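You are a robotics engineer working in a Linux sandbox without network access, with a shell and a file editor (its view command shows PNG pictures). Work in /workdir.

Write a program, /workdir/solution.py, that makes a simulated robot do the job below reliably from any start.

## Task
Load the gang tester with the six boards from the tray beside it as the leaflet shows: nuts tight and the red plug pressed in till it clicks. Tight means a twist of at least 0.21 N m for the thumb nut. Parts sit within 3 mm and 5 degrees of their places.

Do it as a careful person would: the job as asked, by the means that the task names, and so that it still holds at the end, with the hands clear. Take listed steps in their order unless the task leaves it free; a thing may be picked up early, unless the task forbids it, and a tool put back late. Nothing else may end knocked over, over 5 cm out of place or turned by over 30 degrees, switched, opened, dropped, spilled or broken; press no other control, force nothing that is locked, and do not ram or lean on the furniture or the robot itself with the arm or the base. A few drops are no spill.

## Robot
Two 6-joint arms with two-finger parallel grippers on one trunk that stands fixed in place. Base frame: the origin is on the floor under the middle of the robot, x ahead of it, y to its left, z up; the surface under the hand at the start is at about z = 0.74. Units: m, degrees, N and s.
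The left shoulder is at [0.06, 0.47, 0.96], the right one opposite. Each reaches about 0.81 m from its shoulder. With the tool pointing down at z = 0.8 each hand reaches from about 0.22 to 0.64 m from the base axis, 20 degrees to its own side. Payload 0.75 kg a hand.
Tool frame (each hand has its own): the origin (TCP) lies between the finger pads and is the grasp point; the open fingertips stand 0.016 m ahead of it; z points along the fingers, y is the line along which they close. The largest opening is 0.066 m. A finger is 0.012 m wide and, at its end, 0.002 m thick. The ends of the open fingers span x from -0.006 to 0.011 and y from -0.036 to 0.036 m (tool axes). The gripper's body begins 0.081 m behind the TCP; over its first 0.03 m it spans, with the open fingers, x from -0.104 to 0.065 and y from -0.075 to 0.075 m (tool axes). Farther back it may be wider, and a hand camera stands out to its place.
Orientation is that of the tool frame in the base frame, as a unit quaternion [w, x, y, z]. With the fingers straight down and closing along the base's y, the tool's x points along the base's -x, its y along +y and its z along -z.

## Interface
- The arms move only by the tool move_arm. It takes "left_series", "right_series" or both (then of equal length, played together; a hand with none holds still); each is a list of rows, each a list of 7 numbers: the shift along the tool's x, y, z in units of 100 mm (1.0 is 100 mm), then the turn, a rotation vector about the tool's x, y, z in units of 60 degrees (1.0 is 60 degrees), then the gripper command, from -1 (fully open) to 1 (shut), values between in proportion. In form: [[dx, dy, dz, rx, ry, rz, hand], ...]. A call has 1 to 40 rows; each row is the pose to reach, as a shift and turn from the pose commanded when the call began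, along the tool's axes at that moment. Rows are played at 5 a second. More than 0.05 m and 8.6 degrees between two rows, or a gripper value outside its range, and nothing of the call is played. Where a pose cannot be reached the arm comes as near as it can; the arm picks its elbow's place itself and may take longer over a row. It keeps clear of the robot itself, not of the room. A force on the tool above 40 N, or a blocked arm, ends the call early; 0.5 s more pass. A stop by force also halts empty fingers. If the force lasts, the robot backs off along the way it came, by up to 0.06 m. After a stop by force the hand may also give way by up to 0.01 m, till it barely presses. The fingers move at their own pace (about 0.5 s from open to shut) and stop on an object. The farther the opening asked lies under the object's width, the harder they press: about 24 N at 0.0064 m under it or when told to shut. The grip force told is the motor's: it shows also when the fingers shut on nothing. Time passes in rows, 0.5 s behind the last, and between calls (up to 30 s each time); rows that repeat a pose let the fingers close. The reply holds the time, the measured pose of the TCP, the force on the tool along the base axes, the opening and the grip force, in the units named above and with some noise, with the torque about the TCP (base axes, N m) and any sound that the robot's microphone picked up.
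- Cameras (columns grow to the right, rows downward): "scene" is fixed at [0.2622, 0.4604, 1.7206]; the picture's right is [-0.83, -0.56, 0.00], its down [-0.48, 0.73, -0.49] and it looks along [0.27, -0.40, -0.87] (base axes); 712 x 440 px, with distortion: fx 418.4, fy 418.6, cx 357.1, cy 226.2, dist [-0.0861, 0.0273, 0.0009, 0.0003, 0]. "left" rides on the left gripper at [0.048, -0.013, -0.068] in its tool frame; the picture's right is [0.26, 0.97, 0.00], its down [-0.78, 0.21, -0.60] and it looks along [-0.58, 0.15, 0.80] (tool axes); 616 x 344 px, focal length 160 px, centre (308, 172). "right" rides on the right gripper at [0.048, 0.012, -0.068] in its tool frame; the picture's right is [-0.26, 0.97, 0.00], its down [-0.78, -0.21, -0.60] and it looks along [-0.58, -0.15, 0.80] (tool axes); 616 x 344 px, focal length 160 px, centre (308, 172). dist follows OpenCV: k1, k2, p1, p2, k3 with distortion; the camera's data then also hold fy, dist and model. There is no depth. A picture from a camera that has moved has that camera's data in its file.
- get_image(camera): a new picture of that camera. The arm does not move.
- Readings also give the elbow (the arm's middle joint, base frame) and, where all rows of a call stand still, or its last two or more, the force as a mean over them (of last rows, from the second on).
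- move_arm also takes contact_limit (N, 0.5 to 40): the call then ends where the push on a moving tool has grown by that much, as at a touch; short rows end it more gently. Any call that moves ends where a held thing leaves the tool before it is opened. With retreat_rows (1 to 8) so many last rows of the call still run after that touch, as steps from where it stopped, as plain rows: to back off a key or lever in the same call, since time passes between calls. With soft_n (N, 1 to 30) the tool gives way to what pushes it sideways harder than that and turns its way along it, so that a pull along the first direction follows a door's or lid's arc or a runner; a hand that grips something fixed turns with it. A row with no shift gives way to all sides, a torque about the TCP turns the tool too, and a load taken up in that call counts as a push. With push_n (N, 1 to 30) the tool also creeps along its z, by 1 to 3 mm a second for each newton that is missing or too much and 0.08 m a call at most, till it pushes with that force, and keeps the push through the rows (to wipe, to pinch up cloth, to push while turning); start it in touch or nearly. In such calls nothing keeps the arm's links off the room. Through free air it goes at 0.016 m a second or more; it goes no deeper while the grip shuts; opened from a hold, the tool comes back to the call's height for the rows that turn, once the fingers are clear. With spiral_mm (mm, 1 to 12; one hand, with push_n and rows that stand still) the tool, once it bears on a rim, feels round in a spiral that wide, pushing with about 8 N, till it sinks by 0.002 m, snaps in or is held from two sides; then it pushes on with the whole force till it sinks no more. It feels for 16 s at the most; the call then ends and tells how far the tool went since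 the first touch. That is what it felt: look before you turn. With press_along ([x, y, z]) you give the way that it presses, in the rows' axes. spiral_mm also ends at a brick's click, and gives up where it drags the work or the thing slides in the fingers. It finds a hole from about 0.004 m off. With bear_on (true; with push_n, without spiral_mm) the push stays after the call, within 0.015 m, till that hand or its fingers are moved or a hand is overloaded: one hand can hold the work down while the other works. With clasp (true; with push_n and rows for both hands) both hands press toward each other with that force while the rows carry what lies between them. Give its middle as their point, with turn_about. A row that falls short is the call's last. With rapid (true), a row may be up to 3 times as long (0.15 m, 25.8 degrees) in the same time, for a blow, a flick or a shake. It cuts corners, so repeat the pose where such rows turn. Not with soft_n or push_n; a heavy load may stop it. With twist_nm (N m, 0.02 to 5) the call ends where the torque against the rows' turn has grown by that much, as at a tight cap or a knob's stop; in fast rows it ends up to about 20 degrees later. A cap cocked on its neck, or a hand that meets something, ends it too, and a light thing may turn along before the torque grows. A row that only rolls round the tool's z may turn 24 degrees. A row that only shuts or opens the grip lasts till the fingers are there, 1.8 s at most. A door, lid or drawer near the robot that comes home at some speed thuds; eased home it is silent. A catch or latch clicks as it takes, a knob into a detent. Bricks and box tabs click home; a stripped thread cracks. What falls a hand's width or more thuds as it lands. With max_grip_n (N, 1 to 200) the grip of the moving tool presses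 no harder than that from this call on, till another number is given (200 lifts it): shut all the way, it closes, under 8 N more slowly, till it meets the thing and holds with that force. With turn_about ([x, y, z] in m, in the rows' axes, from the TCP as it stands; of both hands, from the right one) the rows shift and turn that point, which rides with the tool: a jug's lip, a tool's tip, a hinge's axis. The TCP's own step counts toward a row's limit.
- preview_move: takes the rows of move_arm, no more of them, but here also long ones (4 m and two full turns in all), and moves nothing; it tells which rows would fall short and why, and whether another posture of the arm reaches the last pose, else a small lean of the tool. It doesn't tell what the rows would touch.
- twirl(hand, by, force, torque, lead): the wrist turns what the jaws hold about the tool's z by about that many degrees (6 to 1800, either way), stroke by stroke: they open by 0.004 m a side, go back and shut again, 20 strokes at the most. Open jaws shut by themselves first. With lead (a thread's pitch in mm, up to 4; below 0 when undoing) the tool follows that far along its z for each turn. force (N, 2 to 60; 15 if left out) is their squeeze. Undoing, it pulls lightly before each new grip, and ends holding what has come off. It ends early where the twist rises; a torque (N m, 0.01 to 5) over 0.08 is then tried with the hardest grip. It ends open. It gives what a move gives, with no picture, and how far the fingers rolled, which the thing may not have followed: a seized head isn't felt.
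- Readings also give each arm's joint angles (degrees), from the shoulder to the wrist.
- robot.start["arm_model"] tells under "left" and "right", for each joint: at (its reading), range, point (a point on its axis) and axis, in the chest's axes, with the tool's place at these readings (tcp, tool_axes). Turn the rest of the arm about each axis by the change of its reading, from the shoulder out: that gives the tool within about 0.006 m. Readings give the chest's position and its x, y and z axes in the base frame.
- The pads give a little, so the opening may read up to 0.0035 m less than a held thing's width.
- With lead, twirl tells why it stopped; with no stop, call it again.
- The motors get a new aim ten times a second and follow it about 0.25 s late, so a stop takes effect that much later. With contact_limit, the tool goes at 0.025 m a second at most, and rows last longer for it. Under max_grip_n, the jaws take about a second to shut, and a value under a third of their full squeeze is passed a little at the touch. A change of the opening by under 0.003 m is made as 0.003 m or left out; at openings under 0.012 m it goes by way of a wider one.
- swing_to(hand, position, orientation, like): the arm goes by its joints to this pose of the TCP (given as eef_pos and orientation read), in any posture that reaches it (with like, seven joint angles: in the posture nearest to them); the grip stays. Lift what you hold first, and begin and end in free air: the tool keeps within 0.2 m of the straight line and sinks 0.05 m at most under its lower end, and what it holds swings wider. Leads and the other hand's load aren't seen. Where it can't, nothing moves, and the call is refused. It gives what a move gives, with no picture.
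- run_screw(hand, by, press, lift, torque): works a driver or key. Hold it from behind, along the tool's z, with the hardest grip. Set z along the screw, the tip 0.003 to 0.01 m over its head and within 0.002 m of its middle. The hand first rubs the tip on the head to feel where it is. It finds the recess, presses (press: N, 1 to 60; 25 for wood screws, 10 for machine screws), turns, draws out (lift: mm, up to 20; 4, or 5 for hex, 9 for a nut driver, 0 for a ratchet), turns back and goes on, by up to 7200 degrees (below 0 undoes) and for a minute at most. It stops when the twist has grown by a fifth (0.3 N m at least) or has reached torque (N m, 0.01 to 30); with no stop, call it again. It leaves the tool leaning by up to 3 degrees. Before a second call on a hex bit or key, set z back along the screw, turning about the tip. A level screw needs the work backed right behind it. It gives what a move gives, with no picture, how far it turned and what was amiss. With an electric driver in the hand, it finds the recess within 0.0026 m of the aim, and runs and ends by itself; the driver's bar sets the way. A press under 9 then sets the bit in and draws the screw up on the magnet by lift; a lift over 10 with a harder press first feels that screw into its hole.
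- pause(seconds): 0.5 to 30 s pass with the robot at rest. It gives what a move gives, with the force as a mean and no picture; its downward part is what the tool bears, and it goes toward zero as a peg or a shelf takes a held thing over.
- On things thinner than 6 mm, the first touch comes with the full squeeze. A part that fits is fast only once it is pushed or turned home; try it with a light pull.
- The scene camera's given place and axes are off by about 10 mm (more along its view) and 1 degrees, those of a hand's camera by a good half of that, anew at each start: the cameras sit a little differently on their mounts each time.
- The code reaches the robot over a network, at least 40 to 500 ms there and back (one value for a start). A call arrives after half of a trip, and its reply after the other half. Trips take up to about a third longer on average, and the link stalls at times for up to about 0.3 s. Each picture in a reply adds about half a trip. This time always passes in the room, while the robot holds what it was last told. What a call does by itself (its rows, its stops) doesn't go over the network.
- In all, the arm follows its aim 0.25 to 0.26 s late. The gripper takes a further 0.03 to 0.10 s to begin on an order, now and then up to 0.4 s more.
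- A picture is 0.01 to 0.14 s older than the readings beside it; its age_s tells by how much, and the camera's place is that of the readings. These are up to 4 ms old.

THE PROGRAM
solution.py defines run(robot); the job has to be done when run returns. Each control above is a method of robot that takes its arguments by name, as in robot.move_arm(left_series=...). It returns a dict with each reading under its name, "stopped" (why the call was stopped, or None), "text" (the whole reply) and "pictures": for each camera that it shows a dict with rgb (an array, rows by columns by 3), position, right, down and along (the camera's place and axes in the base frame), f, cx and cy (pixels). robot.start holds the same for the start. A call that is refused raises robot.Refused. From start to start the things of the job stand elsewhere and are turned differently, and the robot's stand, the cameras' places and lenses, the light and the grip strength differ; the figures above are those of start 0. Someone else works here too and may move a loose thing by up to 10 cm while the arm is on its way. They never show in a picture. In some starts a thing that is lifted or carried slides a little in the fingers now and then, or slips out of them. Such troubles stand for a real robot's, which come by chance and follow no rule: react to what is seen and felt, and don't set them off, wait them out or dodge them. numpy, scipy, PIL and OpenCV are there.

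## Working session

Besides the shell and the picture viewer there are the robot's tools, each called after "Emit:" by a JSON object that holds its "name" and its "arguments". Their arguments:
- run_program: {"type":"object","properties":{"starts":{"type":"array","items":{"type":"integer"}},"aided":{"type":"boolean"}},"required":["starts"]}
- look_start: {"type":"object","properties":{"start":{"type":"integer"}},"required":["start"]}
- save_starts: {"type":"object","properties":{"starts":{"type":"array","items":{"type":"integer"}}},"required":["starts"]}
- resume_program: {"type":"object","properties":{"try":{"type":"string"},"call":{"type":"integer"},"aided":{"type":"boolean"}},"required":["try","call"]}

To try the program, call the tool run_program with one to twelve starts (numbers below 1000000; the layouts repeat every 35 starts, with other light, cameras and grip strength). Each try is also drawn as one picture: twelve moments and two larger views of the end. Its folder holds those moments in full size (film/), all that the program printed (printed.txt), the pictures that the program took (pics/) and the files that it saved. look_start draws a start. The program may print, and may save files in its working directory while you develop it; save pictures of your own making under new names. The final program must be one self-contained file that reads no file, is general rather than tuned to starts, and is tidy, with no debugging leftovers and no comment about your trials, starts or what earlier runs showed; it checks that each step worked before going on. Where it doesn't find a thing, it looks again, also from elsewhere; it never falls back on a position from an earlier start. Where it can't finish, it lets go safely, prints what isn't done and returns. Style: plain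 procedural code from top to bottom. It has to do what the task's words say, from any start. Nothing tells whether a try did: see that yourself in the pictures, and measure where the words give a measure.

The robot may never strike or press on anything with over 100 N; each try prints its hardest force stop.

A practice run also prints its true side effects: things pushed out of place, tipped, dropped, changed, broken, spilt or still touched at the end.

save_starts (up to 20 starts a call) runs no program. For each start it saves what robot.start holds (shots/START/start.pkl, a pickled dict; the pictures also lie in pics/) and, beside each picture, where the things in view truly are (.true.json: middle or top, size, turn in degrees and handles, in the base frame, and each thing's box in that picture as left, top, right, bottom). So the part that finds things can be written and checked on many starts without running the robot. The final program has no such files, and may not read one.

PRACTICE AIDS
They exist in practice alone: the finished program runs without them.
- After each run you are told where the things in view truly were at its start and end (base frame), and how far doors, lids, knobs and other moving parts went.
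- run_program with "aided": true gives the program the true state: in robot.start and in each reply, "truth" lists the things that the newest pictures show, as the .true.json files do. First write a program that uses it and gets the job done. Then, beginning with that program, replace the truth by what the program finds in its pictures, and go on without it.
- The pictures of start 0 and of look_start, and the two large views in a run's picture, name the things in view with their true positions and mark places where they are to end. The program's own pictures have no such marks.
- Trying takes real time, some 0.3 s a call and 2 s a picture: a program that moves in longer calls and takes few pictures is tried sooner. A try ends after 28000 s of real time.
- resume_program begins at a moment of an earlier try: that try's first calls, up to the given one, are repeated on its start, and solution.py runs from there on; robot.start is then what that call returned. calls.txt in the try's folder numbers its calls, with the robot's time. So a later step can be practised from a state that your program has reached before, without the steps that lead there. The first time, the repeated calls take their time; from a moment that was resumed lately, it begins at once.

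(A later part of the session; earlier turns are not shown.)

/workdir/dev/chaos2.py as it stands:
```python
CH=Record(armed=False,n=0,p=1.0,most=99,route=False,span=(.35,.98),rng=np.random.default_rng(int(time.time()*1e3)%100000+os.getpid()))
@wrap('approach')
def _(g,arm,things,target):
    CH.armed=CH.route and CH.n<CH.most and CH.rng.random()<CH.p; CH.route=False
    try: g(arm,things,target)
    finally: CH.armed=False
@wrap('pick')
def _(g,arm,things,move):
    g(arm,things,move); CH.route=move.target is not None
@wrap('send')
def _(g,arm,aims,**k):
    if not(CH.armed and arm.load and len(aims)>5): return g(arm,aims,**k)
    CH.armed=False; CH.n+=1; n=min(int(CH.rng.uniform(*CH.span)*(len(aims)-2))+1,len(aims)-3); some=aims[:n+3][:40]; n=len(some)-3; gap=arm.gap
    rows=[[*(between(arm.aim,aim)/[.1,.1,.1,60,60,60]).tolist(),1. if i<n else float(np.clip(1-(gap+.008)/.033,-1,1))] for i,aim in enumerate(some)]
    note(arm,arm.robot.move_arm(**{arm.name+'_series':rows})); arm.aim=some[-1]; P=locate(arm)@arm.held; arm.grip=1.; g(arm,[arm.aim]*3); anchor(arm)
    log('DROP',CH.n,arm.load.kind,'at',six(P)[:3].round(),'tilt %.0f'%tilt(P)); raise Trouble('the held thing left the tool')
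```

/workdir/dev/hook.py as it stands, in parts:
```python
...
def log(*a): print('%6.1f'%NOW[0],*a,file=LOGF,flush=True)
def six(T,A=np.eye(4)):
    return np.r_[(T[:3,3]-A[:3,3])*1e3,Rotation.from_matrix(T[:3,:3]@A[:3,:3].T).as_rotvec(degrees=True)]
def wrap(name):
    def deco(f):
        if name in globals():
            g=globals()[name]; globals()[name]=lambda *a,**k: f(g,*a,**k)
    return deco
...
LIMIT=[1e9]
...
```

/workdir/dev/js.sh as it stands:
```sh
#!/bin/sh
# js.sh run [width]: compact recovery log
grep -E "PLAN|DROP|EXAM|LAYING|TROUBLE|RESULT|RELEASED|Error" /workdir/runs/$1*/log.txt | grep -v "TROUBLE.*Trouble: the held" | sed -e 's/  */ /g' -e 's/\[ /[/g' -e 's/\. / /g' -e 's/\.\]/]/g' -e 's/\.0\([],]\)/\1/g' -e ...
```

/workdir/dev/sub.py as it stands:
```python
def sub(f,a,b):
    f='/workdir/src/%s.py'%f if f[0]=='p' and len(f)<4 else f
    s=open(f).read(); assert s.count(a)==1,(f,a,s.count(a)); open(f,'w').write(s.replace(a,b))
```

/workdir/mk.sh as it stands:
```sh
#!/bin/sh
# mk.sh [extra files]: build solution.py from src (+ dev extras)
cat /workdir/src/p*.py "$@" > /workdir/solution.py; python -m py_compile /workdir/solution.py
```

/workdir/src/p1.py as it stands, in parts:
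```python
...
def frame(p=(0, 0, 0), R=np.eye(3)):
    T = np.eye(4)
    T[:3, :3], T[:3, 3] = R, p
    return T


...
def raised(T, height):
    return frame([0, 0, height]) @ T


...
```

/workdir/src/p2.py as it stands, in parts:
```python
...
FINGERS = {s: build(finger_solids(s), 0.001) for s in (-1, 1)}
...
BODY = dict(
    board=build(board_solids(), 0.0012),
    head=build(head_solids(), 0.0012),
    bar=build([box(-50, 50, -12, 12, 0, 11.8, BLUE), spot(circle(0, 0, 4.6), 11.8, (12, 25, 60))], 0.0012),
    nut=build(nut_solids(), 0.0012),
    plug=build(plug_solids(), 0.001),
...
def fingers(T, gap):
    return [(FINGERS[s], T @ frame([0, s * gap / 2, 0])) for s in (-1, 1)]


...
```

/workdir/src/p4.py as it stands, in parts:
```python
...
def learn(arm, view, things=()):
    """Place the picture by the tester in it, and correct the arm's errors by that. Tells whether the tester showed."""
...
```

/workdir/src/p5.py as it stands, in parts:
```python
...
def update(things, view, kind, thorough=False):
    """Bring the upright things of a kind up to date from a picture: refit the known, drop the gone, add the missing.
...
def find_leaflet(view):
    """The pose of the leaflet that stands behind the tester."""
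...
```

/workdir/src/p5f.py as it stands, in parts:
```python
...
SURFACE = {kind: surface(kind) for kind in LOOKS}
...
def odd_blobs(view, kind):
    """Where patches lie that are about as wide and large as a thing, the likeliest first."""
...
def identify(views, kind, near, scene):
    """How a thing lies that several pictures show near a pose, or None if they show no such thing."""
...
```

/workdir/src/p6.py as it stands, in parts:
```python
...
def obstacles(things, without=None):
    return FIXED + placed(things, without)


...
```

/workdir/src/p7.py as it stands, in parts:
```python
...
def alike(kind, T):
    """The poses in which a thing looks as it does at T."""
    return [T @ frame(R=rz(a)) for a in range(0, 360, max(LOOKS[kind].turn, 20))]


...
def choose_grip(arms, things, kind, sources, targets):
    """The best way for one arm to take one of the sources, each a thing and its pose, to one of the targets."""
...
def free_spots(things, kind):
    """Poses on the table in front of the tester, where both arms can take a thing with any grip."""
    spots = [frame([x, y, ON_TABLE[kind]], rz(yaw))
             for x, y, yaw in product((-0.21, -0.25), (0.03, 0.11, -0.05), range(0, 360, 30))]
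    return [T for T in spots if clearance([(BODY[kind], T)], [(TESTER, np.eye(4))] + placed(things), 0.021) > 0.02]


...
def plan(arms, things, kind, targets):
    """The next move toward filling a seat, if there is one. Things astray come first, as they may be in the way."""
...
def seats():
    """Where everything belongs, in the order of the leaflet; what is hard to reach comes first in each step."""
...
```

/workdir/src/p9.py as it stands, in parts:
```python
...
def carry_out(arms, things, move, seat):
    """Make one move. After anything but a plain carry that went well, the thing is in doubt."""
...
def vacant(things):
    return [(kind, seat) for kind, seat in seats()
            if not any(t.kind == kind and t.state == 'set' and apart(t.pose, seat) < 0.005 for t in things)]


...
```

```bash
cd /workdir; python - <<'E'
import sys; sys.path.insert(0,'dev')
from sub import sub
sub('p5f',"""the area that the pictures bear out less the area that they deny, and all of it.""","""the area that the pictures bear out less that which they deny, and all of it.""")
E
./mk.sh; cat > dev/t111.py <<'E'
import glob,pickle,numpy as np,copy
from types import SimpleNamespace as R
def load(d):
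    g={}
    for f in sorted(glob.glob(d+'/p*.py')): exec(compile(open(f).read(),f,'exec'),g)
    return R(**g)
A,B=load('/workdir/dev/src_v8b'),load('/workdir/src')
def same(a,b): return all(np.allclose(np.array(getattr(a,k),float),np.array(getattr(b,k),float)) for k in vars(a))
print([same(getattr(A,n),getattr(B,n)) for n in('TESTER','TABLE','PALM','OPEN')],[same(A.FINGERS[s],B.FINGERS[s]) for s in(-1,1)],[same(A.BODY[k],B.BODY[k]) for k in A.BODY],[same(A.SURFACE[k],B.SURFACE[k]) for k in A.SURFACE])
def lv(M,run,k):
    d=R(**pickle.load(open(f'/workdir/runs/{run}/views/{k}.pkl','rb'))); v=R(rgb=d.rgb.astype(np.float32),pose=d.pose,f=159.5,centre=np.array([307.5,171.5]),slopes={},hand=M.fingers(d.T,d.gap),q=d.q,gap=d.gap)
    return v,[R(kind=k,state=s,pose=P,merit=1,view=None,sure=True) for k,s,P in d.things]
out=[]
for M in(A,B):
    o=[]; run='035_start24'
    for k in(1,2,60):
        v,th=lv(M,run,k); th=[t for t in th if t.state!='loose']
        for kind in M.LOOKS: M.update(th,v,kind,True)
        o+=[t.pose for t in th]; o.append(M.find_leaflet(v).pose)
    np.random.seed(1); vs=[lv(M,run,k) for k in(192,193,194)]; _,_,kind,near,_=pickle.load(open(f'/workdir/runs/{run}/exam_194.pkl','rb'))
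    o.append(M.identify([v for v,_ in vs],kind,near,M.obstacles([t for t in vs[0][1] if not np.allclose(t.pose,near)]))); o+=[M.frame(p) for p in M.odd_blobs(vs[0][0],kind)]
    for st in(0,7,13,16):
        arms,th,_=pickle.load(open(f'/workdir/runs/035_start23/state_{st}.pkl','rb')); arms=[R(**a) for a in arms]; kind,seat=M.seats()[st]
        m=M.plan(arms,th,kind,M.alike(kind,seat)); o+=[m.G,m.source,m.target]
    arms,th,_=pickle.load(open(f'/workdir/runs/{run}/state_0.pkl','rb')); v,th=lv(M,run,3); arm=R(**arms[1]); M.learn(arm,v); o.append(v.pose)
    out.append(np.array(o))
print(out[0].shape,out[1].shape,np.abs(out[0]-out[1]).max())
E
python dev/t111.py
```

```text
[True, True, True, True] [True, True] [True, True, True, True, True, True, True, True] [True, True, True, True, True]
(43, 4, 4) (43, 4, 4) 0.0
```

```bash
cd /workdir; cat > dev/ex18.py <<'E'
_fasten=fasten
def fasten(arms,things,nut):
    if abs(nut.pose[1,3])<.01 and CH.rng.random()<.4: _fasten(arms,things,nut)
STEAL=[CH.rng.random()<.4]; CH.span=(.05,.8)
@wrap('install')
def _(g,arms,things,kind,seat):
    CH.n=0; CH.most=1; CH.p=dict(board=.06,head=.1,bar=.6,nut=.45,plug=.4)[kind]; r=g(arms,things,kind,seat); log('RESULT installed',kind)
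    if STEAL[0] and kind=='head' and vacant(things)[0][0]=='bar':
        STEAL[0]=False; CH.most=0; t=[t for t in things if t.kind=='head'][CH.rng.integers(6)]; P=t.pose; t.state='loose'
        m=choose_grip(arms,[o for o in things if o is not t],'head',[(t,P)],[raised(T,0) for T in free_spots(things,'head')][:24])
        if m.cost<np.inf: carry_out(arms,things,m,P); log('RESULT stolen',six(P)[:3],six(t.pose)[:3])
        t.pose,t.state,t.sure,t.merit=P,'set',True,1
        if not any(o is t for o in things): things.append(t)
    return r
LIMIT[0]=3600
E
./mk.sh dev/hook.py dev/chaos2.py dev/ex18.py; cp -r src dev/src_v8
```

```text
(no output)
```

Emit:
{"name": "run_program", "arguments": {"starts": [38,40,41,42,43,45,46,50], "aided": true}}

```text
start 38: the program ran to its end; ended at 3193 s after 1449 calls; force stops 0; side effects: none; picture: runs/036_start38/film.png
truly, at the start (base frame, m): untested board middle [0.536, 0.375, 0.777], turned -104.0 degrees; probe head middle [0.368, -0.149, 0.751], turned -109.0 degrees; untested board middle [0.517, 0.303, 0.777], turned -104.0 degrees; probe head middle [0.458, -0.275, 0.751], turned -107.0 degrees; untested board middle [0.499, 0.232, 0.777], turned -104.0 degrees; probe head middle [0.397, -0.385, 0.751], turned -119.0 degrees; untested board middle [0.435, 0.401, 0.777], turned -104.0 degrees; probe head middle [0.535, -0.27, 0.751], turned -96.0 degrees; untested board middle [0.417, 0.329, 0.777], turned -104.0 degrees; probe head middle [0.5, -0.353, 0.751], turned -61.0 degrees; untested board middle [0.398, 0.258, 0.777], turned -104.0 degrees; probe head middle [0.503, -0.436, 0.751], turned -93.0 degrees; clamp bar middle [0.658, -0.265, 0.746], turned -97.0 degrees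; clamp bar middle [0.643, -0.328, 0.746], turned -87.0 degrees; clamp bar middle [0.705, -0.379, 0.746], turned -85.0 degrees; thumb nut middle [0.576, -0.434, 0.747], turned -96.0 degrees
truly, at the end (base frame, m): untested board middle [0.492, 0.052, 0.797], turned 90.0 degrees; probe head middle [0.525, -0.112, 0.809], turned 90.0 degrees; untested board middle [0.624, 0.052, 0.797], turned -90.0 degrees; probe head middle [0.525, -0.03, 0.809], turned 90.0 degrees; untested board middle [0.492, -0.112, 0.797], turned 90.0 degrees; probe head middle [0.591, -0.03, 0.809], turned -91.0 degrees; untested board middle [0.624, -0.112, 0.797], turned -90.0 degrees; probe head middle [0.525, 0.052, 0.809], turned 90.0 degrees; untested board middle [0.625, -0.03, 0.797], turned -89.0 degrees; probe head middle [0.591, 0.052, 0.809], turned -90.0 degrees; untested board middle [0.492, -0.03, 0.797], turned 90.0 degrees; probe head middle [0.591, -0.112, 0.809], turned -90.0 degrees; clamp bar middle [0.343, 0.091, 0.752], turned -62.0 degrees; clamp bar middle [0.643, -0.328, 0.746], turned -87.0 degrees; clamp bar middle [0.705, -0.379, 0.746], turned -85.0 degrees; thumb nut middle [0.576, -0.434, 0.747], turned -96.0 degrees
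the held thing left the tool
no room to take a board
the held thing left the tool
the held thing left the tool
no bar could be seated
not done: the bar at x = 0.000, y = 0.000 of the tester
not done: the bar at x = 0.000, y = 0.082 of the tester
not done: the bar at x = 0.000, y = -0.082 of the tester
not done: the nut at x = 0.000, y = 0.000 of the tester
not done: the nut at x = 0.000, y = 0.082 of the tester
not done: the nut at x = 0.000, y = -0.082 of the tester
not done: the plug at x = -0.060, y = -0.149 of the tester

start 40: the program ran to its end; ended at 2086 s after 1093 calls; force stops 0; side effects: none; picture: runs/036_start40/film.png
truly, at the start (base frame, m): untested board middle [0.529, 0.38, 0.777], turned -89.0 degrees; probe head middle [0.352, -0.21, 0.751], turned -58.0 degrees; untested board middle [0.531, 0.306, 0.777], turned -89.0 degrees; probe head middle [0.433, -0.316, 0.751], turned -62.0 degrees; untested board middle [0.532, 0.232, 0.777], turned -89.0 degrees; probe head middle [0.456, -0.409, 0.751], turned -70.0 degrees; untested board middle [0.425, 0.378, 0.777], turned -89.0 degrees; probe head middle [0.532, -0.258, 0.751], turned -76.0 degrees; untested board middle [0.427, 0.304, 0.777], turned -89.0 degrees; probe head middle [0.513, -0.33, 0.751], turned -89.0 degrees; untested board middle [0.428, 0.23, 0.777], turned -89.0 degrees; probe head middle [0.536, -0.419, 0.751], turned -91.0 degrees; clamp bar middle [0.651, -0.26, 0.746], turned -99.0 degrees; clamp bar middle [0.68, -0.317, 0.746], turned -78.0 degrees; clamp bar middle [0.72, -0.378, 0.746], turned -99.0 degrees; thumb nut middle [0.58, -0.323, 0.747], turned -81.0 degrees
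truly, at the end (base frame, m): untested board middle [0.491, 0.053, 0.797], turned 90.0 degrees; probe head middle [0.591, 0.052, 0.809], turned -90.0 degrees; untested board middle [0.624, -0.03, 0.797], turned -90.0 degrees; probe head middle [0.526, -0.03, 0.809], turned 90.0 degrees; untested board middle [0.493, -0.112, 0.797], turned 90.0 degrees; probe head middle [0.591, -0.112, 0.809], turned -90.0 degrees; untested board middle [0.625, 0.052, 0.797], turned -90.0 degrees; probe head middle [0.525, -0.112, 0.809], turned 90.0 degrees; untested board middle [0.492, -0.03, 0.797], turned 90.0 degrees; probe head middle [0.525, 0.052, 0.809], turned 90.0 degrees; untested board middle [0.624, -0.113, 0.797], turned -90.0 degrees; probe head middle [0.59, -0.03, 0.809], turned -90.0 degrees; clamp bar middle [0.64, -0.233, 0.746], turned -98.0 degrees; clamp bar middle [0.558, 0.052, 0.822], turned -90.0 degrees; clamp bar middle [0.558, -0.03, 0.822], turned -91.0 degrees; thumb nut middle [0.58, -0.323, 0.747], turned -81.0 degrees
the held thing left the tool
the held thing left the tool
the held thing left the tool
the held thing left the tool
a bar is not where it was
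a bar is not where it was
a bar is not where it was
a bar is not where it was
a bar is not where it was
a bar is not where it was
a bar is not where it was
a bar is not where it was
a bar is not where it was
a bar is not where it was
a bar is not where it was
a bar is not where it was
a bar is not where it was
a bar is not where it was
a bar is not where it was
a bar is not where it was
a bar is not where it was
a bar is not where it was
a bar is not where it was
a bar is not where it was
a bar is not where it was
a bar is not where it was
a bar is not where it was
a bar is not where it was
no bar could be seated
not done: the bar at x = 0.000, y = -0.082 of the tester
not done: the nut at x = 0.000, y = 0.000 of the tester
not done: the nut at x = 0.000, y = 0.082 of the tester
not done: the nut at x = 0.000, y = -0.082 of the tester
not done: the plug at x = -0.060, y = -0.149 of the tester

start 41: the program ran to its end; ended at 1862 s after 950 calls; force stops 0; side effects: none; picture: runs/036_start41/film.png
truly, at the start (base frame, m): untested board middle [0.568, 0.336, 0.777], turned -101.0 degrees; probe head middle [0.404, -0.242, 0.751], turned -87.0 degrees; untested board middle [0.554, 0.264, 0.777], turned -101.0 degrees; probe head middle [0.397, -0.315, 0.751], turned -118.0 degrees; untested board middle [0.541, 0.191, 0.777], turned -101.0 degrees; probe head middle [0.476, -0.359, 0.751], turned -83.0 degrees; untested board middle [0.466, 0.355, 0.777], turned -101.0 degrees; probe head middle [0.532, -0.275, 0.751], turned -110.0 degrees; untested board middle [0.452, 0.283, 0.777], turned -101.0 degrees; probe head middle [0.552, -0.351, 0.751], turned -90.0 degrees; untested board middle [0.438, 0.211, 0.777], turned -101.0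 degrees; probe head middle [0.555, -0.437, 0.751], turned -103.0 degrees; clamp bar middle [0.641, -0.252, 0.746], turned -89.0 degrees; clamp bar middle [0.647, -0.313, 0.746], turned -86.0 degrees; clamp bar middle [0.664, -0.376, 0.746], turned -84.0 degrees; thumb nut middle [0.622, -0.442, 0.747], turned -105.0 degrees
truly, at the end (base frame, m): untested board middle [0.492, 0.052, 0.797], turned 90.0 degrees; probe head middle [0.591, -0.03, 0.809], turned -90.0 degrees; untested board middle [0.624, -0.03, 0.797], turned -89.0 degrees; probe head middle [0.591, 0.052, 0.809], turned -90.0 degrees; untested board middle [0.491, -0.113, 0.797], turned 90.0 degrees; probe head middle [0.526, -0.03, 0.809], turned 90.0 degrees; untested board middle [0.624, 0.052, 0.797], turned -90.0 degrees; probe head middle [0.525, 0.052, 0.809], turned 90.0 degrees; untested board middle [0.491, -0.03, 0.797], turned 90.0 degrees; probe head middle [0.591, -0.112, 0.809], turned -90.0 degrees; untested board middle [0.624, -0.112, 0.797], turned -90.0 degrees; probe head middle [0.525, -0.112, 0.809], turned 90.0 degrees; clamp bar middle [0.559, 0.052, 0.822], turned 90.0 degrees; clamp bar middle [0.559, -0.112, 0.822], turned -90.0 degrees; clamp bar middle [0.558, -0.03, 0.822], turned -90.0 degrees; thumb nut middle [0.558, -0.03, 0.843], turned -90.0 degrees
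the held thing left the tool
the held thing left the tool
the held thing left the tool
the held thing left the tool
the held thing left the tool
done: boards, heads and bars seated, nuts tight, plug clicked in

start 42: the program ran to its end; ended at 2202 s after 1175 calls; force stops 0; side effects: none; picture: runs/036_start42/film.png
truly, at the start (base frame, m): untested board middle [0.467, 0.399, 0.777], turned -65.0 degrees; probe head middle [0.466, -0.261, 0.751], turned -66.0 degrees; untested board middle [0.498, 0.332, 0.777], turned -65.0 degrees; probe head middle [0.35, -0.327, 0.751], turned -87.0 degrees; untested board middle [0.529, 0.265, 0.777], turned -65.0 degrees; probe head middle [0.447, -0.334, 0.751], turned -88.0 degrees; untested board middle [0.373, 0.355, 0.777], turned -65.0 degrees; probe head middle [0.543, -0.254, 0.751], turned -75.0 degrees; untested board middle [0.404, 0.288, 0.777], turned -65.0 degrees; probe head middle [0.562, -0.344, 0.751], turned -90.0 degrees; untested board middle [0.435, 0.222, 0.777], turned -65.0 degrees; probe head middle [0.493, -0.433, 0.751], turned -85.0 degrees; clamp bar middle [0.712, -0.277, 0.746], turned -89.0 degrees; clamp bar middle [0.683, -0.32, 0.746], turned -91.0 degrees; clamp bar middle [0.656, -0.378, 0.746], turned -90.0 degrees; thumb nut middle [0.574, -0.434, 0.747], turned -89.0 degrees
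truly, at the end (base frame, m): untested board middle [0.623, 0.053, 0.797], turned -90.0 degrees; probe head middle [0.591, -0.03, 0.809], turned -90.0 degrees; untested board middle [0.493, -0.03, 0.797], turned 90.0 degrees; probe head middle [0.526, -0.03, 0.809], turned 90.0 degrees; untested board middle [0.624, -0.112, 0.797], turned -90.0 degrees; probe head middle [0.525, -0.112, 0.809], turned 90.0 degrees; untested board middle [0.492, 0.053, 0.797], turned 90.0 degrees; probe head middle [0.591, -0.112, 0.809], turned -90.0 degrees; untested board middle [0.623, -0.031, 0.797], turned -90.0 degrees; probe head middle [0.525, 0.052, 0.809], turned 91.0 degrees; untested board middle [0.491, -0.113, 0.797], turned 90.0 degrees; probe head middle [0.591, 0.052, 0.809], turned -90.0 degrees; clamp bar middle [0.557, -0.03, 0.822], turned -90.0 degrees; clamp bar middle [0.559, 0.051, 0.822], turned -89.0 degrees; clamp bar middle [0.559, -0.112, 0.822], turned -90.0 degrees; thumb nut middle [0.558, -0.03, 0.843], turned 43.0 degrees
the held thing left the tool
the held thing left the tool
the held thing left the tool
done: boards, heads and bars seated, nuts tight, plug clicked in

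start 43: the program ran to its end; ended at 1649 s after 892 calls; force stops 0; side effects: none; picture: runs/036_start43/film.png
truly, at the start (base frame, m): untested board middle [0.594, 0.403, 0.777], turned -87.0 degrees; probe head middle [0.39, -0.235, 0.751], turned -117.0 degrees; untested board middle [0.598, 0.329, 0.777], turned -87.0 degrees; probe head middle [0.415, -0.321, 0.751], turned -103.0 degrees; untested board middle [0.602, 0.256, 0.777], turned -87.0 degrees; probe head middle [0.4, -0.395, 0.751], turned -104.0 degrees; untested board middle [0.49, 0.397, 0.777], turned -87.0 degrees; probe head middle [0.541, -0.272, 0.751], turned -71.0 degrees; untested board middle [0.494, 0.323, 0.777], turned -87.0 degrees; probe head middle [0.529, -0.35, 0.751], turned -108.0 degrees; untested board middle [0.498, 0.25, 0.777], turned -87.0 degrees; probe head middle [0.539, -0.432, 0.751], turned -85.0 degrees; clamp bar middle [0.64, -0.269, 0.746], turned -98.0 degrees; clamp bar middle [0.653, -0.332, 0.746], turned -92.0 degrees; clamp bar middle [0.651, -0.377, 0.746], turned -92.0 degrees; thumb nut middle [0.634, -0.446, 0.747], turned -92.0 degrees
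truly, at the end (base frame, m): untested board middle [0.491, -0.112, 0.797], turned 90.0 degrees; probe head middle [0.591, -0.03, 0.809], turned -90.0 degrees; untested board middle [0.625, -0.03, 0.797], turned -90.0 degrees; probe head middle [0.526, -0.03, 0.809], turned 90.0 degrees; untested board middle [0.624, 0.052, 0.797], turned -90.0 degrees; probe head middle [0.59, 0.052, 0.809], turned -90.0 degrees; untested board middle [0.491, 0.053, 0.797], turned 90.0 degrees; probe head middle [0.525, 0.052, 0.809], turned 90.0 degrees; untested board middle [0.492, -0.029, 0.797], turned 90.0 degrees; probe head middle [0.591, -0.112, 0.809], turned -90.0 degrees; untested board middle [0.623, -0.113, 0.797], turned -90.0 degrees; probe head middle [0.22, -0.144, 0.762], turned 35.0 degrees; clamp bar middle [0.64, -0.269, 0.746], turned -98.0 degrees; clamp bar middle [0.653, -0.332, 0.746], turned -92.0 degrees; clamp bar middle [0.651, -0.377, 0.746], turned -92.0 degrees; thumb nut middle [0.634, -0.446, 0.747], turned -92.0 degrees
a board is not where it was
the held thing left the tool
the held thing left the tool
no head could be seated
not done: the head at x = -0.033, y = -0.082 of the tester
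not done: the bar at x = 0.000, y = 0.000 of the tester
not done: the bar at x = 0.000, y = 0.082 of the tester
not done: the bar at x = 0.000, y = -0.082 of the tester
not done: the nut at x = 0.000, y = 0.000 of the tester
not done: the nut at x = 0.000, y = 0.082 of the tester
not done: the nut at x = 0.000, y = -0.082 of the tester
not done: the plug at x = -0.060, y = -0.149 of the tester

start 45: the program ran to its end; ended at 1664 s after 967 calls; force stops 0; side effects: none; picture: runs/036_start45/film.png
truly, at the start (base frame, m): untested board middle [0.623, 0.379, 0.777], turned -103.0 degrees; probe head middle [0.477, -0.276, 0.751], turned -100.0 degrees; untested board middle [0.606, 0.307, 0.777], turned -103.0 degrees; probe head middle [0.343, -0.328, 0.751], turned -76.0 degrees; untested board middle [0.589, 0.236, 0.777], turned -103.0 degrees; probe head middle [0.448, -0.393, 0.751], turned -84.0 degrees; untested board middle [0.521, 0.403, 0.777], turned -103.0 degrees; probe head middle [0.573, -0.271, 0.751], turned -111.0 degrees; untested board middle [0.505, 0.331, 0.777], turned -103.0 degrees; probe head middle [0.541, -0.346, 0.751], turned -89.0 degrees; untested board middle [0.488, 0.259, 0.777], turned -103.0 degrees; probe head middle [0.534, -0.419, 0.751], turned -91.0 degrees; clamp bar middle [0.728, -0.269, 0.746], turned -89.0 degrees; clamp bar middle [0.671, -0.324, 0.746], turned -88.0 degrees; clamp bar middle [0.699, -0.383, 0.746], turned -82.0 degrees; thumb nut middle [0.619, -0.443, 0.747], turned -72.0 degrees
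truly, at the end (base frame, m): untested board middle [0.624, -0.113, 0.797], turned -90.0 degrees; probe head middle [0.591, -0.03, 0.808], turned -90.0 degrees; untested board middle [0.624, 0.052, 0.797], turned -90.0 degrees; probe head middle [0.591, 0.052, 0.809], turned -89.0 degrees; untested board middle [0.492, -0.112, 0.797], turned 90.0 degrees; probe head middle [0.525, -0.031, 0.809], turned 92.0 degrees; untested board middle [0.492, 0.052, 0.797], turned 90.0 degrees; probe head middle [0.525, -0.112, 0.809], turned 90.0 degrees; untested board middle [0.624, -0.03, 0.797], turned -91.0 degrees; probe head middle [0.591, -0.112, 0.809], turned -90.0 degrees; untested board middle [0.491, -0.031, 0.797], turned 90.0 degrees; probe head middle [0.525, 0.052, 0.809], turned 91.0 degrees; clamp bar middle [0.557, -0.031, 0.822], turned -88.0 degrees; clamp bar middle [0.559, 0.052, 0.822], turned -89.0 degrees; clamp bar middle [0.558, -0.112, 0.822], turned 90.0 degrees; thumb nut middle [0.558, -0.03, 0.835], turned -99.0 degrees
the held thing left the tool
the held thing left the tool
the held thing left the tool
the held thing left the tool
done: boards, heads and bars seated, nuts tight, plug clicked in

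start 46: the program ran to its end; ended at 1750 s after 801 calls; force stops 0; side effects: none; picture: runs/036_start46/film.png
truly, at the start (base frame, m): untested board middle [0.617, 0.353, 0.777], turned -100.0 degrees; probe head middle [0.335, -0.233, 0.751], turned -108.0 degrees; untested board middle [0.604, 0.28, 0.777], turned -100.0 degrees; probe head middle [0.474, -0.294, 0.751], turned -100.0 degrees; untested board middle [0.59, 0.208, 0.777], turned -100.0 degrees; probe head middle [0.357, -0.435, 0.751], turned -74.0 degrees; untested board middle [0.515, 0.371, 0.777], turned -100.0 degrees; probe head middle [0.554, -0.283, 0.751], turned -103.0 degrees; untested board middle [0.501, 0.299, 0.777], turned -100.0 degrees; probe head middle [0.438, -0.377, 0.751], turned -108.0 degrees; untested board middle [0.488, 0.226, 0.777], turned -100.0 degrees; probe head middle [0.521, -0.373, 0.751], turned -105.0 degrees; clamp bar middle [0.655, -0.245, 0.746], turned -90.0 degrees; clamp bar middle [0.653, -0.297, 0.746], turned -81.0 degrees; clamp bar middle [0.705, -0.372, 0.746], turned -84.0 degrees; thumb nut middle [0.596, -0.445, 0.747], turned -101.0 degrees
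truly, at the end (base frame, m): untested board middle [0.624, -0.112, 0.797], turned -90.0 degrees; probe head middle [0.525, -0.03, 0.809], turned 90.0 degrees; untested board middle [0.492, -0.03, 0.797], turned 90.0 degrees; probe head middle [0.525, -0.112, 0.809], turned 90.0 degrees; untested board middle [0.492, -0.112, 0.797], turned 90.0 degrees; probe head middle [0.525, 0.052, 0.809], turned 90.0 degrees; untested board middle [0.492, 0.052, 0.797], turned 90.0 degrees; probe head middle [0.591, -0.112, 0.809], turned -90.0 degrees; untested board middle [0.623, -0.03, 0.797], turned -89.0 degrees; probe head middle [0.591, -0.03, 0.809], turned -90.0 degrees; untested board middle [0.624, 0.052, 0.797], turned -90.0 degrees; probe head middle [0.591, 0.052, 0.809], turned -90.0 degrees; clamp bar middle [0.559, 0.051, 0.822], turned 90.0 degrees; clamp bar middle [0.559, -0.029, 0.822], turned -90.0 degrees; clamp bar middle [0.559, -0.111, 0.822], turned -90.0 degrees; thumb nut middle [0.558, -0.03, 0.843], turned -154.0 degrees
a board is not where it was
the held thing left the tool
the held thing left the tool
the held thing left the tool
the held thing left the tool
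the held thing left the tool
done: boards, heads and bars seated, nuts tight, plug clicked in

start 50: the program ran to its end; ended at 1962 s after 918 calls; force stops 0; side effects: none; picture: runs/036_start50/film.png
truly, at the start (base frame, m): untested board middle [0.591, 0.37, 0.777], turned -87.0 degrees; probe head middle [0.381, -0.223, 0.751], turned -88.0 degrees; untested board middle [0.595, 0.297, 0.777], turned -87.0 degrees; probe head middle [0.42, -0.355, 0.751], turned -108.0 degrees; untested board middle [0.599, 0.223, 0.777], turned -87.0 degrees; probe head middle [0.436, -0.434, 0.751], turned -75.0 degrees; untested board middle [0.487, 0.364, 0.777], turned -87.0 degrees; probe head middle [0.53, -0.267, 0.751], turned -104.0 degrees; untested board middle [0.491, 0.291, 0.777], turned -87.0 degrees; probe head middle [0.523, -0.361, 0.751], turned -81.0 degrees; untested board middle [0.496, 0.217, 0.777], turned -87.0 degrees; probe head middle [0.605, -0.373, 0.751], turned -88.0 degrees; clamp bar middle [0.656, -0.23, 0.746], turned -90.0 degrees; clamp bar middle [0.683, -0.302, 0.746], turned -98.0 degrees; clamp bar middle [0.728, -0.362, 0.746], turned -90.0 degrees; thumb nut middle [0.613, -0.448, 0.747], turned -89.0 degrees
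truly, at the end (base frame, m): untested board middle [0.491, -0.112, 0.797], turned 90.0 degrees; probe head middle [0.591, -0.111, 0.809], turned -89.0 degrees; untested board middle [0.625, -0.03, 0.797], turned -90.0 degrees; probe head middle [0.591, -0.03, 0.809], turned -90.0 degrees; untested board middle [0.624, 0.052, 0.797], turned -90.0 degrees; probe head middle [0.525, -0.03, 0.809], turned 90.0 degrees; untested board middle [0.492, 0.052, 0.797], turned 90.0 degrees; probe head middle [0.526, 0.051, 0.809], turned 90.0 degrees; untested board middle [0.492, -0.03, 0.797], turned 90.0 degrees; probe head middle [0.591, 0.052, 0.809], turned -90.0 degrees; untested board middle [0.624, -0.112, 0.797], turned -90.0 degrees; probe head middle [0.525, -0.113, 0.809], turned 91.0 degrees; clamp bar middle [0.559, 0.051, 0.822], turned 91.0 degrees; clamp bar middle [0.558, -0.029, 0.822], turned -90.0 degrees; clamp bar middle [0.695, -0.126, 0.781], turned -101.0 degrees; thumb nut middle [0.613, -0.448, 0.747], turned -89.0 degrees
stopped in row 20 (right hand): the held thing left the tool; the commanded pose is now the measured one
stopped in row 29 (right hand): the held thing left the tool; the commanded pose is now the measured one
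the held thing left the tool
the held thing left the tool
the held thing left the tool
no bar could be seated
not done: the bar at x = 0.000, y = -0.082 of the tester
not done: the nut at x = 0.000, y = 0.000 of the tester
not done: the nut at x = 0.000, y = 0.082 of the tester
not done: the nut at x = 0.000, y = -0.082 of the tester
not done: the plug at x = -0.060, y = -0.149 of the tester
```

```bash
cd /workdir; for s in 38 40; do echo "== $s"; dev/js.sh 036_start$s 140 | awk '/DROP|stolen/{f=1} f' | grep -v "RESULT installed\|RELEASED\|PLAN head . c\|PLAN board . c" | head -48; done
```

```text
== 38
426 DROP 1 board at [-160 94 89] tilt 0
463 EXAM v53 board [-178 154 7] apart [49 65 107] array[-176. 152. 6] tilt 174 0.60 0.66 TRUE [-175.5 152.8 5 ] y-15 t174
475 RESULT check_seats True []
475 PLAN board RIGHT r c21.3 from [-176 152 8] tilt 174 hand 49 camup 0.8 w56
492 ! no room to take a board
529 EXAM v60 board [-175 155 9] apart [68 49 111] array[-175. 153. 7] tilt 175 0.75 0.65 TRUE [-175.5 152.8 5 ] y-15 t174
541 RESULT check_seats True []
541 PLAN board RIGHT l c22.3 from [-175 153 9] tilt 175 hand 43 camup 0.7 w56
558 LAYING [-210 30 38] tilt 64 hand 70
600 RESULT check_seats True []
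747 RESULT check_seats True []
898 DROP 1 head at [-164 30 162] tilt 43
933 EXAM v121 head [-191 -200 0] apart [58 98 71] array[-191. -201. 12] tilt 0 0.86 0.54 TRUE [-191.5 -201.2 11 ] y98 t0
945 RESULT check_seats True []
1230 RESULT check_seats True []
1230 PLAN bar r c3.2 p36 flip from [105 -236 -1 -7] to [0 0 76 0]
1253 DROP 1 bar at [50 -79 130] tilt 0
1289 EXAM v175 bar [75 -244 2] apart [67 63 77] array[40. -240. 14] tilt 90 0.97 0.74 TRUE [38.5 -242.2 12 ] y91 t90
1302 RESULT check_seats True []
1302 PLAN bar RIGHT r c14.6 from [40 -246 14] tilt 90 hand 20 camup 0.3 w12
1318 LAYING [-210 30 17] tilt 36 hand 54
1377 EXAM v186 bar [-198 48 2] apart [57 52 93] array[-214. 42. 13] tilt 88 0.98 0.86 TRUE [-214.5 41.8 12 ] y166 t90
1389 RESULT check_seats True []
1389 PLAN bar RIGHT l c14.6 from [-212 37 13] tilt 88 hand 20 camup 0.3 w12
1413 LAYING [-210 30 17] tilt 36 hand 54
1459 EXAM v197 bar [-195 8 2] apart [48 59 92] array[-215. 18. 12] tilt 90 0.99 0.91 TRUE [-215.5 17.8 12 ] y-118 t90
1472 RESULT check_seats True []
1472 PLAN bar RIGHT r c14.6 from [-212 24 12] tilt 90 hand 20 camup 0.3 w12
1497 LAYING [-210 30 17] tilt 36 hand 54
1543 EXAM v208 bar [-200 48 2] apart [51 58 93] array[-213. 40. 14] tilt 89 0.97 0.71 TRUE [-215.5 38.8 12 ] y119 t90
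1556 RESULT check_seats True []
1556 PLAN bar RIGHT l c14.6 from [-211 35 14] tilt 89 hand 20 camup 0.3 w12
1580 LAYING [-210 30 16] tilt 36 hand 54
1628 EXAM v219 bar [-198 6 2] apart [48 59 91] array[-219. 16. 12] tilt 90 0.99 0.93 TRUE [-219.5 14.8 12 ] y61 t90
1645 RESULT check_seats True []
1645 PLAN bar RIGHT r c14.6 from [-216 21 12] tilt 90 hand 20 camup 0.3 w12
1669 LAYING [-210 30 17] tilt 36 hand 54
1716 EXAM v230 bar [-199 49 2] apart [52 58 93] array[-214. 40. 14] tilt 89 0.98 0.68 TRUE [-213.5 40.8 12 ] y117 t90
1729 RESULT check_seats True []
1729 PLAN bar RIGHT l c14.6 from [-211 35 14] tilt 89 hand 20 camup 0.3 w12
1752 LAYING [-210 30 16] tilt 36 hand 54
1793 EXAM v241 bar [-198 5 2] apart [50 62 72] array[-218. 15. 13] tilt 90 0.99 0.75 TRUE [-217.5 14.8 12 ] y-119 t90
1805 RESULT check_seats True []
1805 PLAN bar RIGHT r c14.6 from [-216 20 13] tilt 90 hand 19 camup 0.3 w12
1829 LAYING [-210 30 16] tilt 36 hand 55
1876 EXAM v252 bar [-199 50 2] apart [52 57 92] array[-216. 42. 14] tilt 89 0.95 0.73 TRUE [-215.5 40.8 12 ] y117 t90
1889 RESULT check_seats True []
1889 PLAN bar RIGHT l c14.6 from [-213 37 14] tilt 89 hand 20 camup 0.3 w12
== 40
305 DROP 1 board at [39 66 196] tilt 25
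338 EXAM v39 board [24 47 55] apart [49 60 79] array[36. 49. 67] tilt 14 0.84 0.43 TRUE [35.5 48.8 67 ] y-52 t15
351 RESULT check_seats True []
351 PLAN board RIGHT r c10.9 from [35 49 65] tilt 14 hand 40 camup -0.6 w56
374 LAYING [-210 30 9] tilt 8 hand 43
405 RESULT check_seats True []
491 PLAN board None
535 EXAM v66 board [82 21 66] apart [68 37 97] None TRUE [65.5 -0.2 57 ] y-90 t0
584 RESULT check_seats True [nut [49 -393 -1]]
781 RESULT check_seats True [nut [49 -393 -1]]
866 EXAM v120 head [-26 -228 0] apart [60 67 77] array[-27. -228. 11] tilt 0 0.83 0.87 TRUE [-26.5 -228.2 11 ] y-76 t0
880 RESULT check_seats True [nut [47 -392 -2]]
1062 DROP 1 head at [-123 -71 99] tilt 0
1091 EXAM v159 head [-9 -267 -5] apart [53 64 72] array[-34. -229. 31] tilt 179 0.70 0.39 TRUE [-33.5 -229.2 30 ] y106 t180
1108 RESULT check_seats True [nut [47 -392 -2]]
1108 PLAN head RIGHT r c21.3 from [-34 -229 42] tilt 179 hand 47 camup 0.7 w50
1130 LAYING [-210 30 20] tilt 68 hand 65
1180 EXAM v172 head [-207 55 -2] apart [54 52 91] array[-208. 53. 23] tilt 90 0.81 0.82 TRUE [-207.5 53.8 22 ] y21 t90
1194 RESULT check_seats True [nut [47 -392 -2]]
1194 PLAN head RIGHT l c8.5 from [-208 42 23] tilt 90 hand 48 camup -0.7 w50
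1214 LAYING [-210 110 -0] tilt 0 hand 43
1248 EXAM v184 head [-210 109 -0] apart [49 60 109] array[-209. 109. 13] tilt 0 0.86 0.84 TRUE [-209.5 108.8 11 ] y60 t0
1264 RESULT check_seats True [nut [47 -392 -2]]
1387 RESULT check_seats True [nut [47 -392 -2]]
1387 PLAN bar r c3.5 p-39 from [162 -350 -2 171] to [0 0 76 180]
1407 DROP 1 bar at [138 -247 128] tilt 1
1430 EXAM v218 bar [184 -356 3] apart [49 57 79] array[159. -352. 5] tilt 0 0.99 0.96 TRUE [157.5 -351.2 6 ] y-100 t0
1441 RESULT check_seats True [nut [47 -392 -2]]
1441 PLAN bar r c3.2 p-39 from [159 -351 -1 170] to [0 0 76 180]
1474 PLAN bar r c4.3 p-12 flip from [94 -230 0 171] to [-210 110 0 -120]
1498 DROP 1 bar at [35 -107 135] tilt 2
1512 RESULT check_seats True [nut [50 -393 -1]]
1512 PLAN bar r c4.8 p-15 flip from [123 -287 -1 -167] to [-210 110 0 -120]
1547 PLAN bar l c2.7 p-33 from [-212 110 1 -120] to [0 82 76 180]
1584 PLAN bar DRAG r c1.0 from [82 -203 -0] by [-20 -35 0]
1599 ! a bar is not where it was
1610 RESULT check_seats True [nut [49 -394 -2]]
1610 PLAN bar DRAG r c1.1 from [82 -203 1] by [-20 -35 0]
1619 ! a bar is not where it was
1630 RESULT check_seats True [nut [49 -394 -2]]
1630 PLAN bar DRAG r c1.1 from [82 -203 1] by [-20 -35 0]
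1639 ! a bar is not where it was
1651 RESULT check_seats True [nut [49 -394 -1]]
1651 PLAN bar DRAG r c1.1 from [82 -203 1] by [-20 -35 0]
1660 ! a bar is not where it was
1669 RESULT check_seats True [nut [49 -394 -1]]
1669 PLAN bar DRAG r c1.1 from [82 -203 1] by [-20 -35 0]
1679 ! a bar is not where it was
```

```bash
cd /workdir; for s in 43 50; do echo "== $s"; dev/js.sh 036_start$s 150 | awk '/DROP|stolen|left the tool/{f=1} f' | grep -v "RESULT installed\|RELEASED\|check_seats True" | tail -32; done; grep -n "PLAN board None" -B28 runs/036_start40/log.txt | cut -c1-200 | sed -e 's/  */ /g' | grep -v "slide\|travel\|fingers" | head -40
```

```text
== 43
657 DROP 1 head at [-57 -188 98] tilt 3
681 EXAM v102 head [-27 -307 -2] apart [63 71 104] array[-26. -307. 12] tilt 1 0.82 0.80 TRUE [-27.5 -307.2 11 ] y-115 t0
696 PLAN head r c2.3 p-9 from [-157 -364 -1 -14] to [-210 30 0 -90]
729 PLAN head l c2.6 p33 flip from [-208 31 0 -90] to [33 82 58 0]
779 PLAN head r c2.4 p-9 from [-16 -403 -1 5] to [-210 30 0 30]
817 PLAN head l c2.0 p-18 from [-211 32 1 30] to [-33 82 58 180]
848 DROP 1 head at [-110 42 132] tilt 25
919 EXAM v137 head [-322 -126 -4] apart [68 73 54] None TRUE [-323.5 -115.2 22 ] y30 t90
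947 PLAN head r c2.8 p-9 from [-17 -243 -1 19] to [-210 30 0 30]
1015 EXAM v154 head [-323 -124 -4] apart [54 72 51] array[-324. -116. 24] tilt 88 0.70 0.12 TRUE [-323.5 -115.2 22 ] y30 t90
1025 PLAN head DRAG r c1.0 from [-320 -127 23] by [-20 -0 0]
1049 RESULT drag
1063 EXAM v162 head [-340 -127 23] apart [73 80 59] None TRUE [-338.5 -114.2 22 ] y35 t90
1088 EXAM v165 head [-327 -115 -3] apart [67 72 55] None TRUE [-338.5 -114.2 22 ] y35 t90
1159 PLAN head l c2.0 p-18 from [-210 30 1 30] to [-33 82 58 180]
1263 EXAM v195 head [-329 -119 -4] apart [69 73 54] None TRUE [-338.5 -114.2 22 ] y35 t90
1291 PLAN head r c2.3 p24 flip from [-26 -307 0 -25] to [33 -82 58 0]
1356 EXAM v214 head [-330 -121 -4] apart [65 71 55] None TRUE [-338.5 -114.2 22 ] y35 t90
1411 PLAN head None
1483 PLAN head None
1514 EXAM v243 head [-330 -120 -4] apart [68 72 55] None TRUE [-338.5 -114.2 22 ] y35 t90
1574 PLAN head None
1644 PLAN head None
== 50
1001 PLAN head l c2.6 p36 flip from [-209 31 1 -90] to [33 82 58 0]
1061 PLAN head r c1.9 p-6 from [-28 -238 1 -15] to [-210 30 0 60]
1103 PLAN head l c2.1 p-21 from [-207 30 1 60] to [-33 82 58 180]
1156 PLAN head r c2.4 p21 flip from [-177 -192 -1 2] to [33 -82 58 0]
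1197 PLAN head r c2.4 p-6 from [48 -344 -1 4] to [-33 -82 58 180]
1273 ! stopped in row 29 right hand: the held thing left the tool; the commanded pose is now the measured one
1277 RESULT stolen [-33 -82 57.7] [-32.5 -81.7 57.4]
1286 PLAN bar r c3.0 p-39 from [171 -332 0 -180] to [0 0 76 180]
1308 DROP 1 bar at [150 -266 114] tilt 3
1320 RESULT check_seats False [head [-33 -82 58]]
1354 EXAM v188 head [-33 -82 58] apart [63 67 78] None TRUE far
1383 EXAM v191 head [-239 30 -2] apart [45 55 51] array[-229. 35. 12] tilt 1 0.86 0.76 TRUE [-229.5 34.8 11 ] y-67 t0
1400 PLAN head r c1.9 p-9 from [-229 35 0 23] to [-33 -82 58 180]
1446 PLAN bar r c3.3 p-39 from [171 -338 -1 179] to [0 0 76 180]
1470 DROP 1 bar at [7 -8 128] tilt 0
1507 EXAM v210 bar [162 -104 2] apart [26 30 29] array[137. -96. 41] tilt 46 0.76 0.17 TRUE [136.5 -96.2 41 ] y-101 t46
1519 PLAN bar r c3.5 p-39 from [126 -273 -2 172] to [0 0 76 180]
1555 PLAN bar DRAG r c1.5 from [97 -200 1] by [-30 -52 0]
1584 RESULT drag
1606 EXAM v226 bar [68 -253 0] apart [61 66 77] array[64. -246. 7] tilt 1 0.91 0.73 TRUE [62.5 -246.2 6 ] y-90 t0
1617 PLAN bar r c2.4 p-9 from [64 -246 1 180] to [-210 30 0 -90]
1646 DROP 1 bar at [-62 -64 136] tilt 17
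1683 EXAM v236 bar [-165 -82 4] apart [57 66 102] array[-167. -84. 29] tilt 29 0.89 0.86 TRUE [-167.5 -84.2 29 ] y88 t29
1694 PLAN bar r c1.6 p-6 from [-164 -84 24 173] to [-210 30 0 90]
1726 PLAN bar l c2.8 p-30 from [-211 29 -0 90] to [0 82 76 180]
1780 PLAN bar None
1821 EXAM v256 bar [156 -135 4] apart [29 19 32] array[137. -95. 39] tilt 49 0.62 0.67 TRUE [136.5 -96.2 41 ] y-101 t46
1834 PLAN bar None
1884 EXAM v266 bar [142 -77 14] apart [27 30 30] array[138. -96. 40] tilt 46 0.79 0.03 TRUE [136.5 -96.2 41 ] y-101 t46
1895 PLAN bar None
1945 EXAM v276 bar [145 -77 10] apart [30 46 20] array[138. -96. 40] tilt 47 0.81 0.17 TRUE [136.5 -96.2 41 ] y-101 t46
1956 PLAN bar None
164- 431.8 load v53 - 0.83/462 slip [-0.1 0. -0. ] off [ 0.2 0.5 33.4 0. -0. -0.3] up 33.4 Fz -3 TRUE [-210.5 -50.2 39. ] y180 t0
166- 433.8 load v54 - 0.87/462 slip [-0. 0.1 0.1] off [ 0.6 0.1 13. -0. -0.4 -0.2] up 13.2 Fz 2 TRUE [-209.5 -50.2 19. ] y180 t0
169- 439.7 look 55 call 214 False [0. 0. 0.]
170- 439.7 RELEASED board 0.92/498 [ 0.5 0.5 -0.6 -0. 0. -0.2] up -0.5 TRUE [-209.5 -50.2 5. ] y180 t0
171- 439.7 PLAN board l c5.4 p45 flip from [-210. -50. 3. -90.] to [66. 82. 56. 0.] call 214 cpu 0.5
174- 461.6 look 56 call 221 False [0. 0. 0.]
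175- 461.6 update board4 head6 bar3 nut3 plug1 new [] gone [] cpu 0.5
177- 463.8 look 57 call 223 False [0. 0. 0.]
180- 469.6 load v58 - 0.86/465 slip [0.3 0.6 0.6] off [-276.5 -132.5 -25.1 0.2 0.7 -90. ] up -24.5 Fz -6 TRUE [-209.5 -50.2 33. ] y-180 t0
182- 482.2 load v59 + 0.90/420 slip [-0. -0.2 -0.2] off [-1.2 3.4 30.9 -0.1 0.1 0.1] up 31.0 Fz 2 TRUE [64.5 84.8 88. ] y-90 t0
184- 484.1 load v60 + 0.91/401 slip [-0.1 0.3 0.3] off [-0.5 2.6 13.4 0.4 0.5 -0.1] up 13.9 Fz 2 TRUE [65.5 84.8 71. ] y-90 t0
185- 486.9 load v61 + 0.95/374 slip [ 0.1 -0.3 -0.2] off [ 0.6 -0.1 -0.4 0.1 -0. -0. ] up -0.4 Fz 7 TRUE [66.5 81.8 57. ] y-90 t0
187- 491.6 look 62 call 240 True [ 0.3 -0.1 0.8]
188- 491.6 RELEASED board 0.99/408 [ 0.6 -0.2 -0.2 0.1 0. -0.1] up -0.1 TRUE [66.5 81.8 57. ] y-90 t0
189- 491.6 RESULT installed board
190- 491.6 STATE 3 call 240 cpu 174 real 852
191: 491.6 PLAN board None call 240 cpu 17.3
```

```bash
cd /workdir; for s in 41 42 45 46; do echo "== $s"; dev/js.sh 036_start$s 120 | grep -A4 "DROP\|stolen\|seats False" | grep -v "RESULT installed\|RELEASED\|check_seats True\|^--"; done | cut -c1-110
```

```text
== 41
250 DROP 1 board at [-187 140 104] tilt 0
300 EXAM v28 board [-90 244 40] apart [65 69 135] None TRUE [-120.5 239.8 37 ] y-101 t0
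426 EXAM v39 board [-153 -625 5] apart [72 71 82] None TRUE far
441 PLAN board l c4.5 p27 flip from [-122 257 40 45] to [-210 110 4 60]
1072 DROP 1 bar at [51 -86 128] tilt 2
1082 PLAN bar r c3.8 p-36 from [106 -347 -2 -175] to [0 0 76 180]
1186 DROP 1 bar at [-76 -19 135] tilt 0
1213 EXAM v180 bar [-13 -139 48] apart [70 72 81] array[-4. -142. 58] tilt 27 0.93 0.88 TRUE [-4.5 -142.2 58 ]
1227 PLAN bar DRAG r c0.8 from [-5 -144 52] by [85 -85 0]
1258 RESULT drag
1532 DROP 1 nut at [60 -167 122] tilt 5
1560 EXAM v234 nut [-48 -195 1] apart [52 73 53] array[-43. -194. 13] tilt 90 0.77 0.64 TRUE [-43.5 -195.2 14 
1571 PLAN nut RIGHT r c14.6 from [-36 -191 13] tilt 90 hand 22 camup 0.4 w15
1592 LAYING [-210 30 8] tilt 48 hand 42
1784 DROP 1 plug at [-68 -308 89] tilt 0
1812 EXAM v275 plug [-79 -339 2] apart [66 70 80] array[-80. -337. 18] tilt 1 0.91 0.92
1812 PLAN plug r c0.9 p0 flip from [-80 -337 1 51] to [-60 -149 46 0]
1852 RESULT press True snap F [-1.8 -1 12.8]
== 42
907 RESULT stolen [-33 0 57.7] [-211.3 31.4 0.2]
920 RESULT check_seats False [head [-33 0 58]]
939 EXAM v145 head [-33 0 58] apart [56 59 102] None TRUE far
977 EXAM v150 head [-211 30 0] apart [51 59 53] array[-211. 30. 12] tilt 1 0.76 0.86 TRUE [-211.5 29.8 11 ] y-
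992 PLAN head r c2.4 p-27 from [-211 30 0 -90] to [-33 0 58 180]
1064 DROP 1 bar at [63 -104 130] tilt 1
1096 EXAM v169 bar [88 -228 3] apart [55 68 75] array[88. -225. 12] tilt 90 0.97 0.80 TRUE [87.5 -224.2 12 ] y
1108 PLAN bar RIGHT r c14.6 from [83 -222 12] tilt 90 hand 22 camup 0.4 w12
1130 LAYING [-210 110 17] tilt 36 hand 54
1918 DROP 1 bar at [-163 104 126] tilt 7
1929 PLAN bar l c2.8 p-30 from [-216 111 0 -95] to [0 82 76 180]
1990 DROP 1 bar at [60 -196 127] tilt 2
1999 PLAN bar r c2.7 p18 flip from [85 -289 -1 -0] to [0 -82 76 0]
== 45
564 DROP 1 head at [-7 -264 130] tilt 10
589 EXAM v88 head [-3 -302 0] apart [69 72 82] array[-2. -301. 14] tilt 0 0.88 0.77 TRUE [-3.5 -302.2 11 ] y-9
602 PLAN head r c2.2 p-27 from [-110 -363 1 6] to [-33 0 58 180]
977 DROP 1 bar at [-185 31 147] tilt 19
991 PLAN bar l c2.4 p-30 from [-234 39 2 98] to [0 82 76 180]
1088 DROP 1 bar at [-173 16 133] tilt 8
1100 PLAN bar r c2.2 p-12 from [-206 27 1 8] to [0 -82 76 180]
1531 DROP 1 plug at [-101 -384 91] tilt 5
1555 EXAM v232 plug [66 -471 -2] apart [70 71 80] array[66. -470. 15] tilt 89 0.87 0.89
1555 PLAN plug RIGHT r c14.5 from [50 -465 14] tilt 89 hand 5 camup 0.1 w21
1570 LAYING [-210 30 5] tilt 20 hand 64
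== 46
805 DROP 1 head at [-47 -239 98] tilt 3
835 EXAM v102 head [-27 -340 -1] apart [73 72 83] array[-26. -338. 13] tilt 0 0.83 0.71 TRUE [-27.5 -338.2 11 
851 PLAN head r c1.8 p-9 from [-26 -338 1 -18] to [-210 30 0 -90]
987 DROP 1 head at [-132 -68 100] tilt 0
1020 EXAM v124 head [-59 -238 1] apart [68 74 82] array[-58. -236. 12] tilt 1 0.76 0.74 TRUE [-59.5 -238.2 11 
1038 PLAN head r c1.8 p-9 from [-200 -405 1 16] to [-210 30 0 60]
1307 DROP 1 bar at [-173 7 133] tilt 10
1336 PLAN bar l c2.5 p-27 from [-266 -66 1 93] to [0 82 76 180]
1425 DROP 1 bar at [71 -185 118] tilt 5
1437 PLAN bar r c2.8 p33 flip from [116 -277 -0 5] to [0 -82 76 0]
1514 DROP 1 nut at [48 -155 123] tilt 6
1548 EXAM v206 nut [36 -187 1] apart [59 78 55] array[34. -188. 8] tilt 1 0.75 0.51 TRUE [34.5 -188.2 7 ] y-95
1562 PLAN nut r c2.0 p30 flip from [34 -188 0 81] to [0 0 96 20]
```

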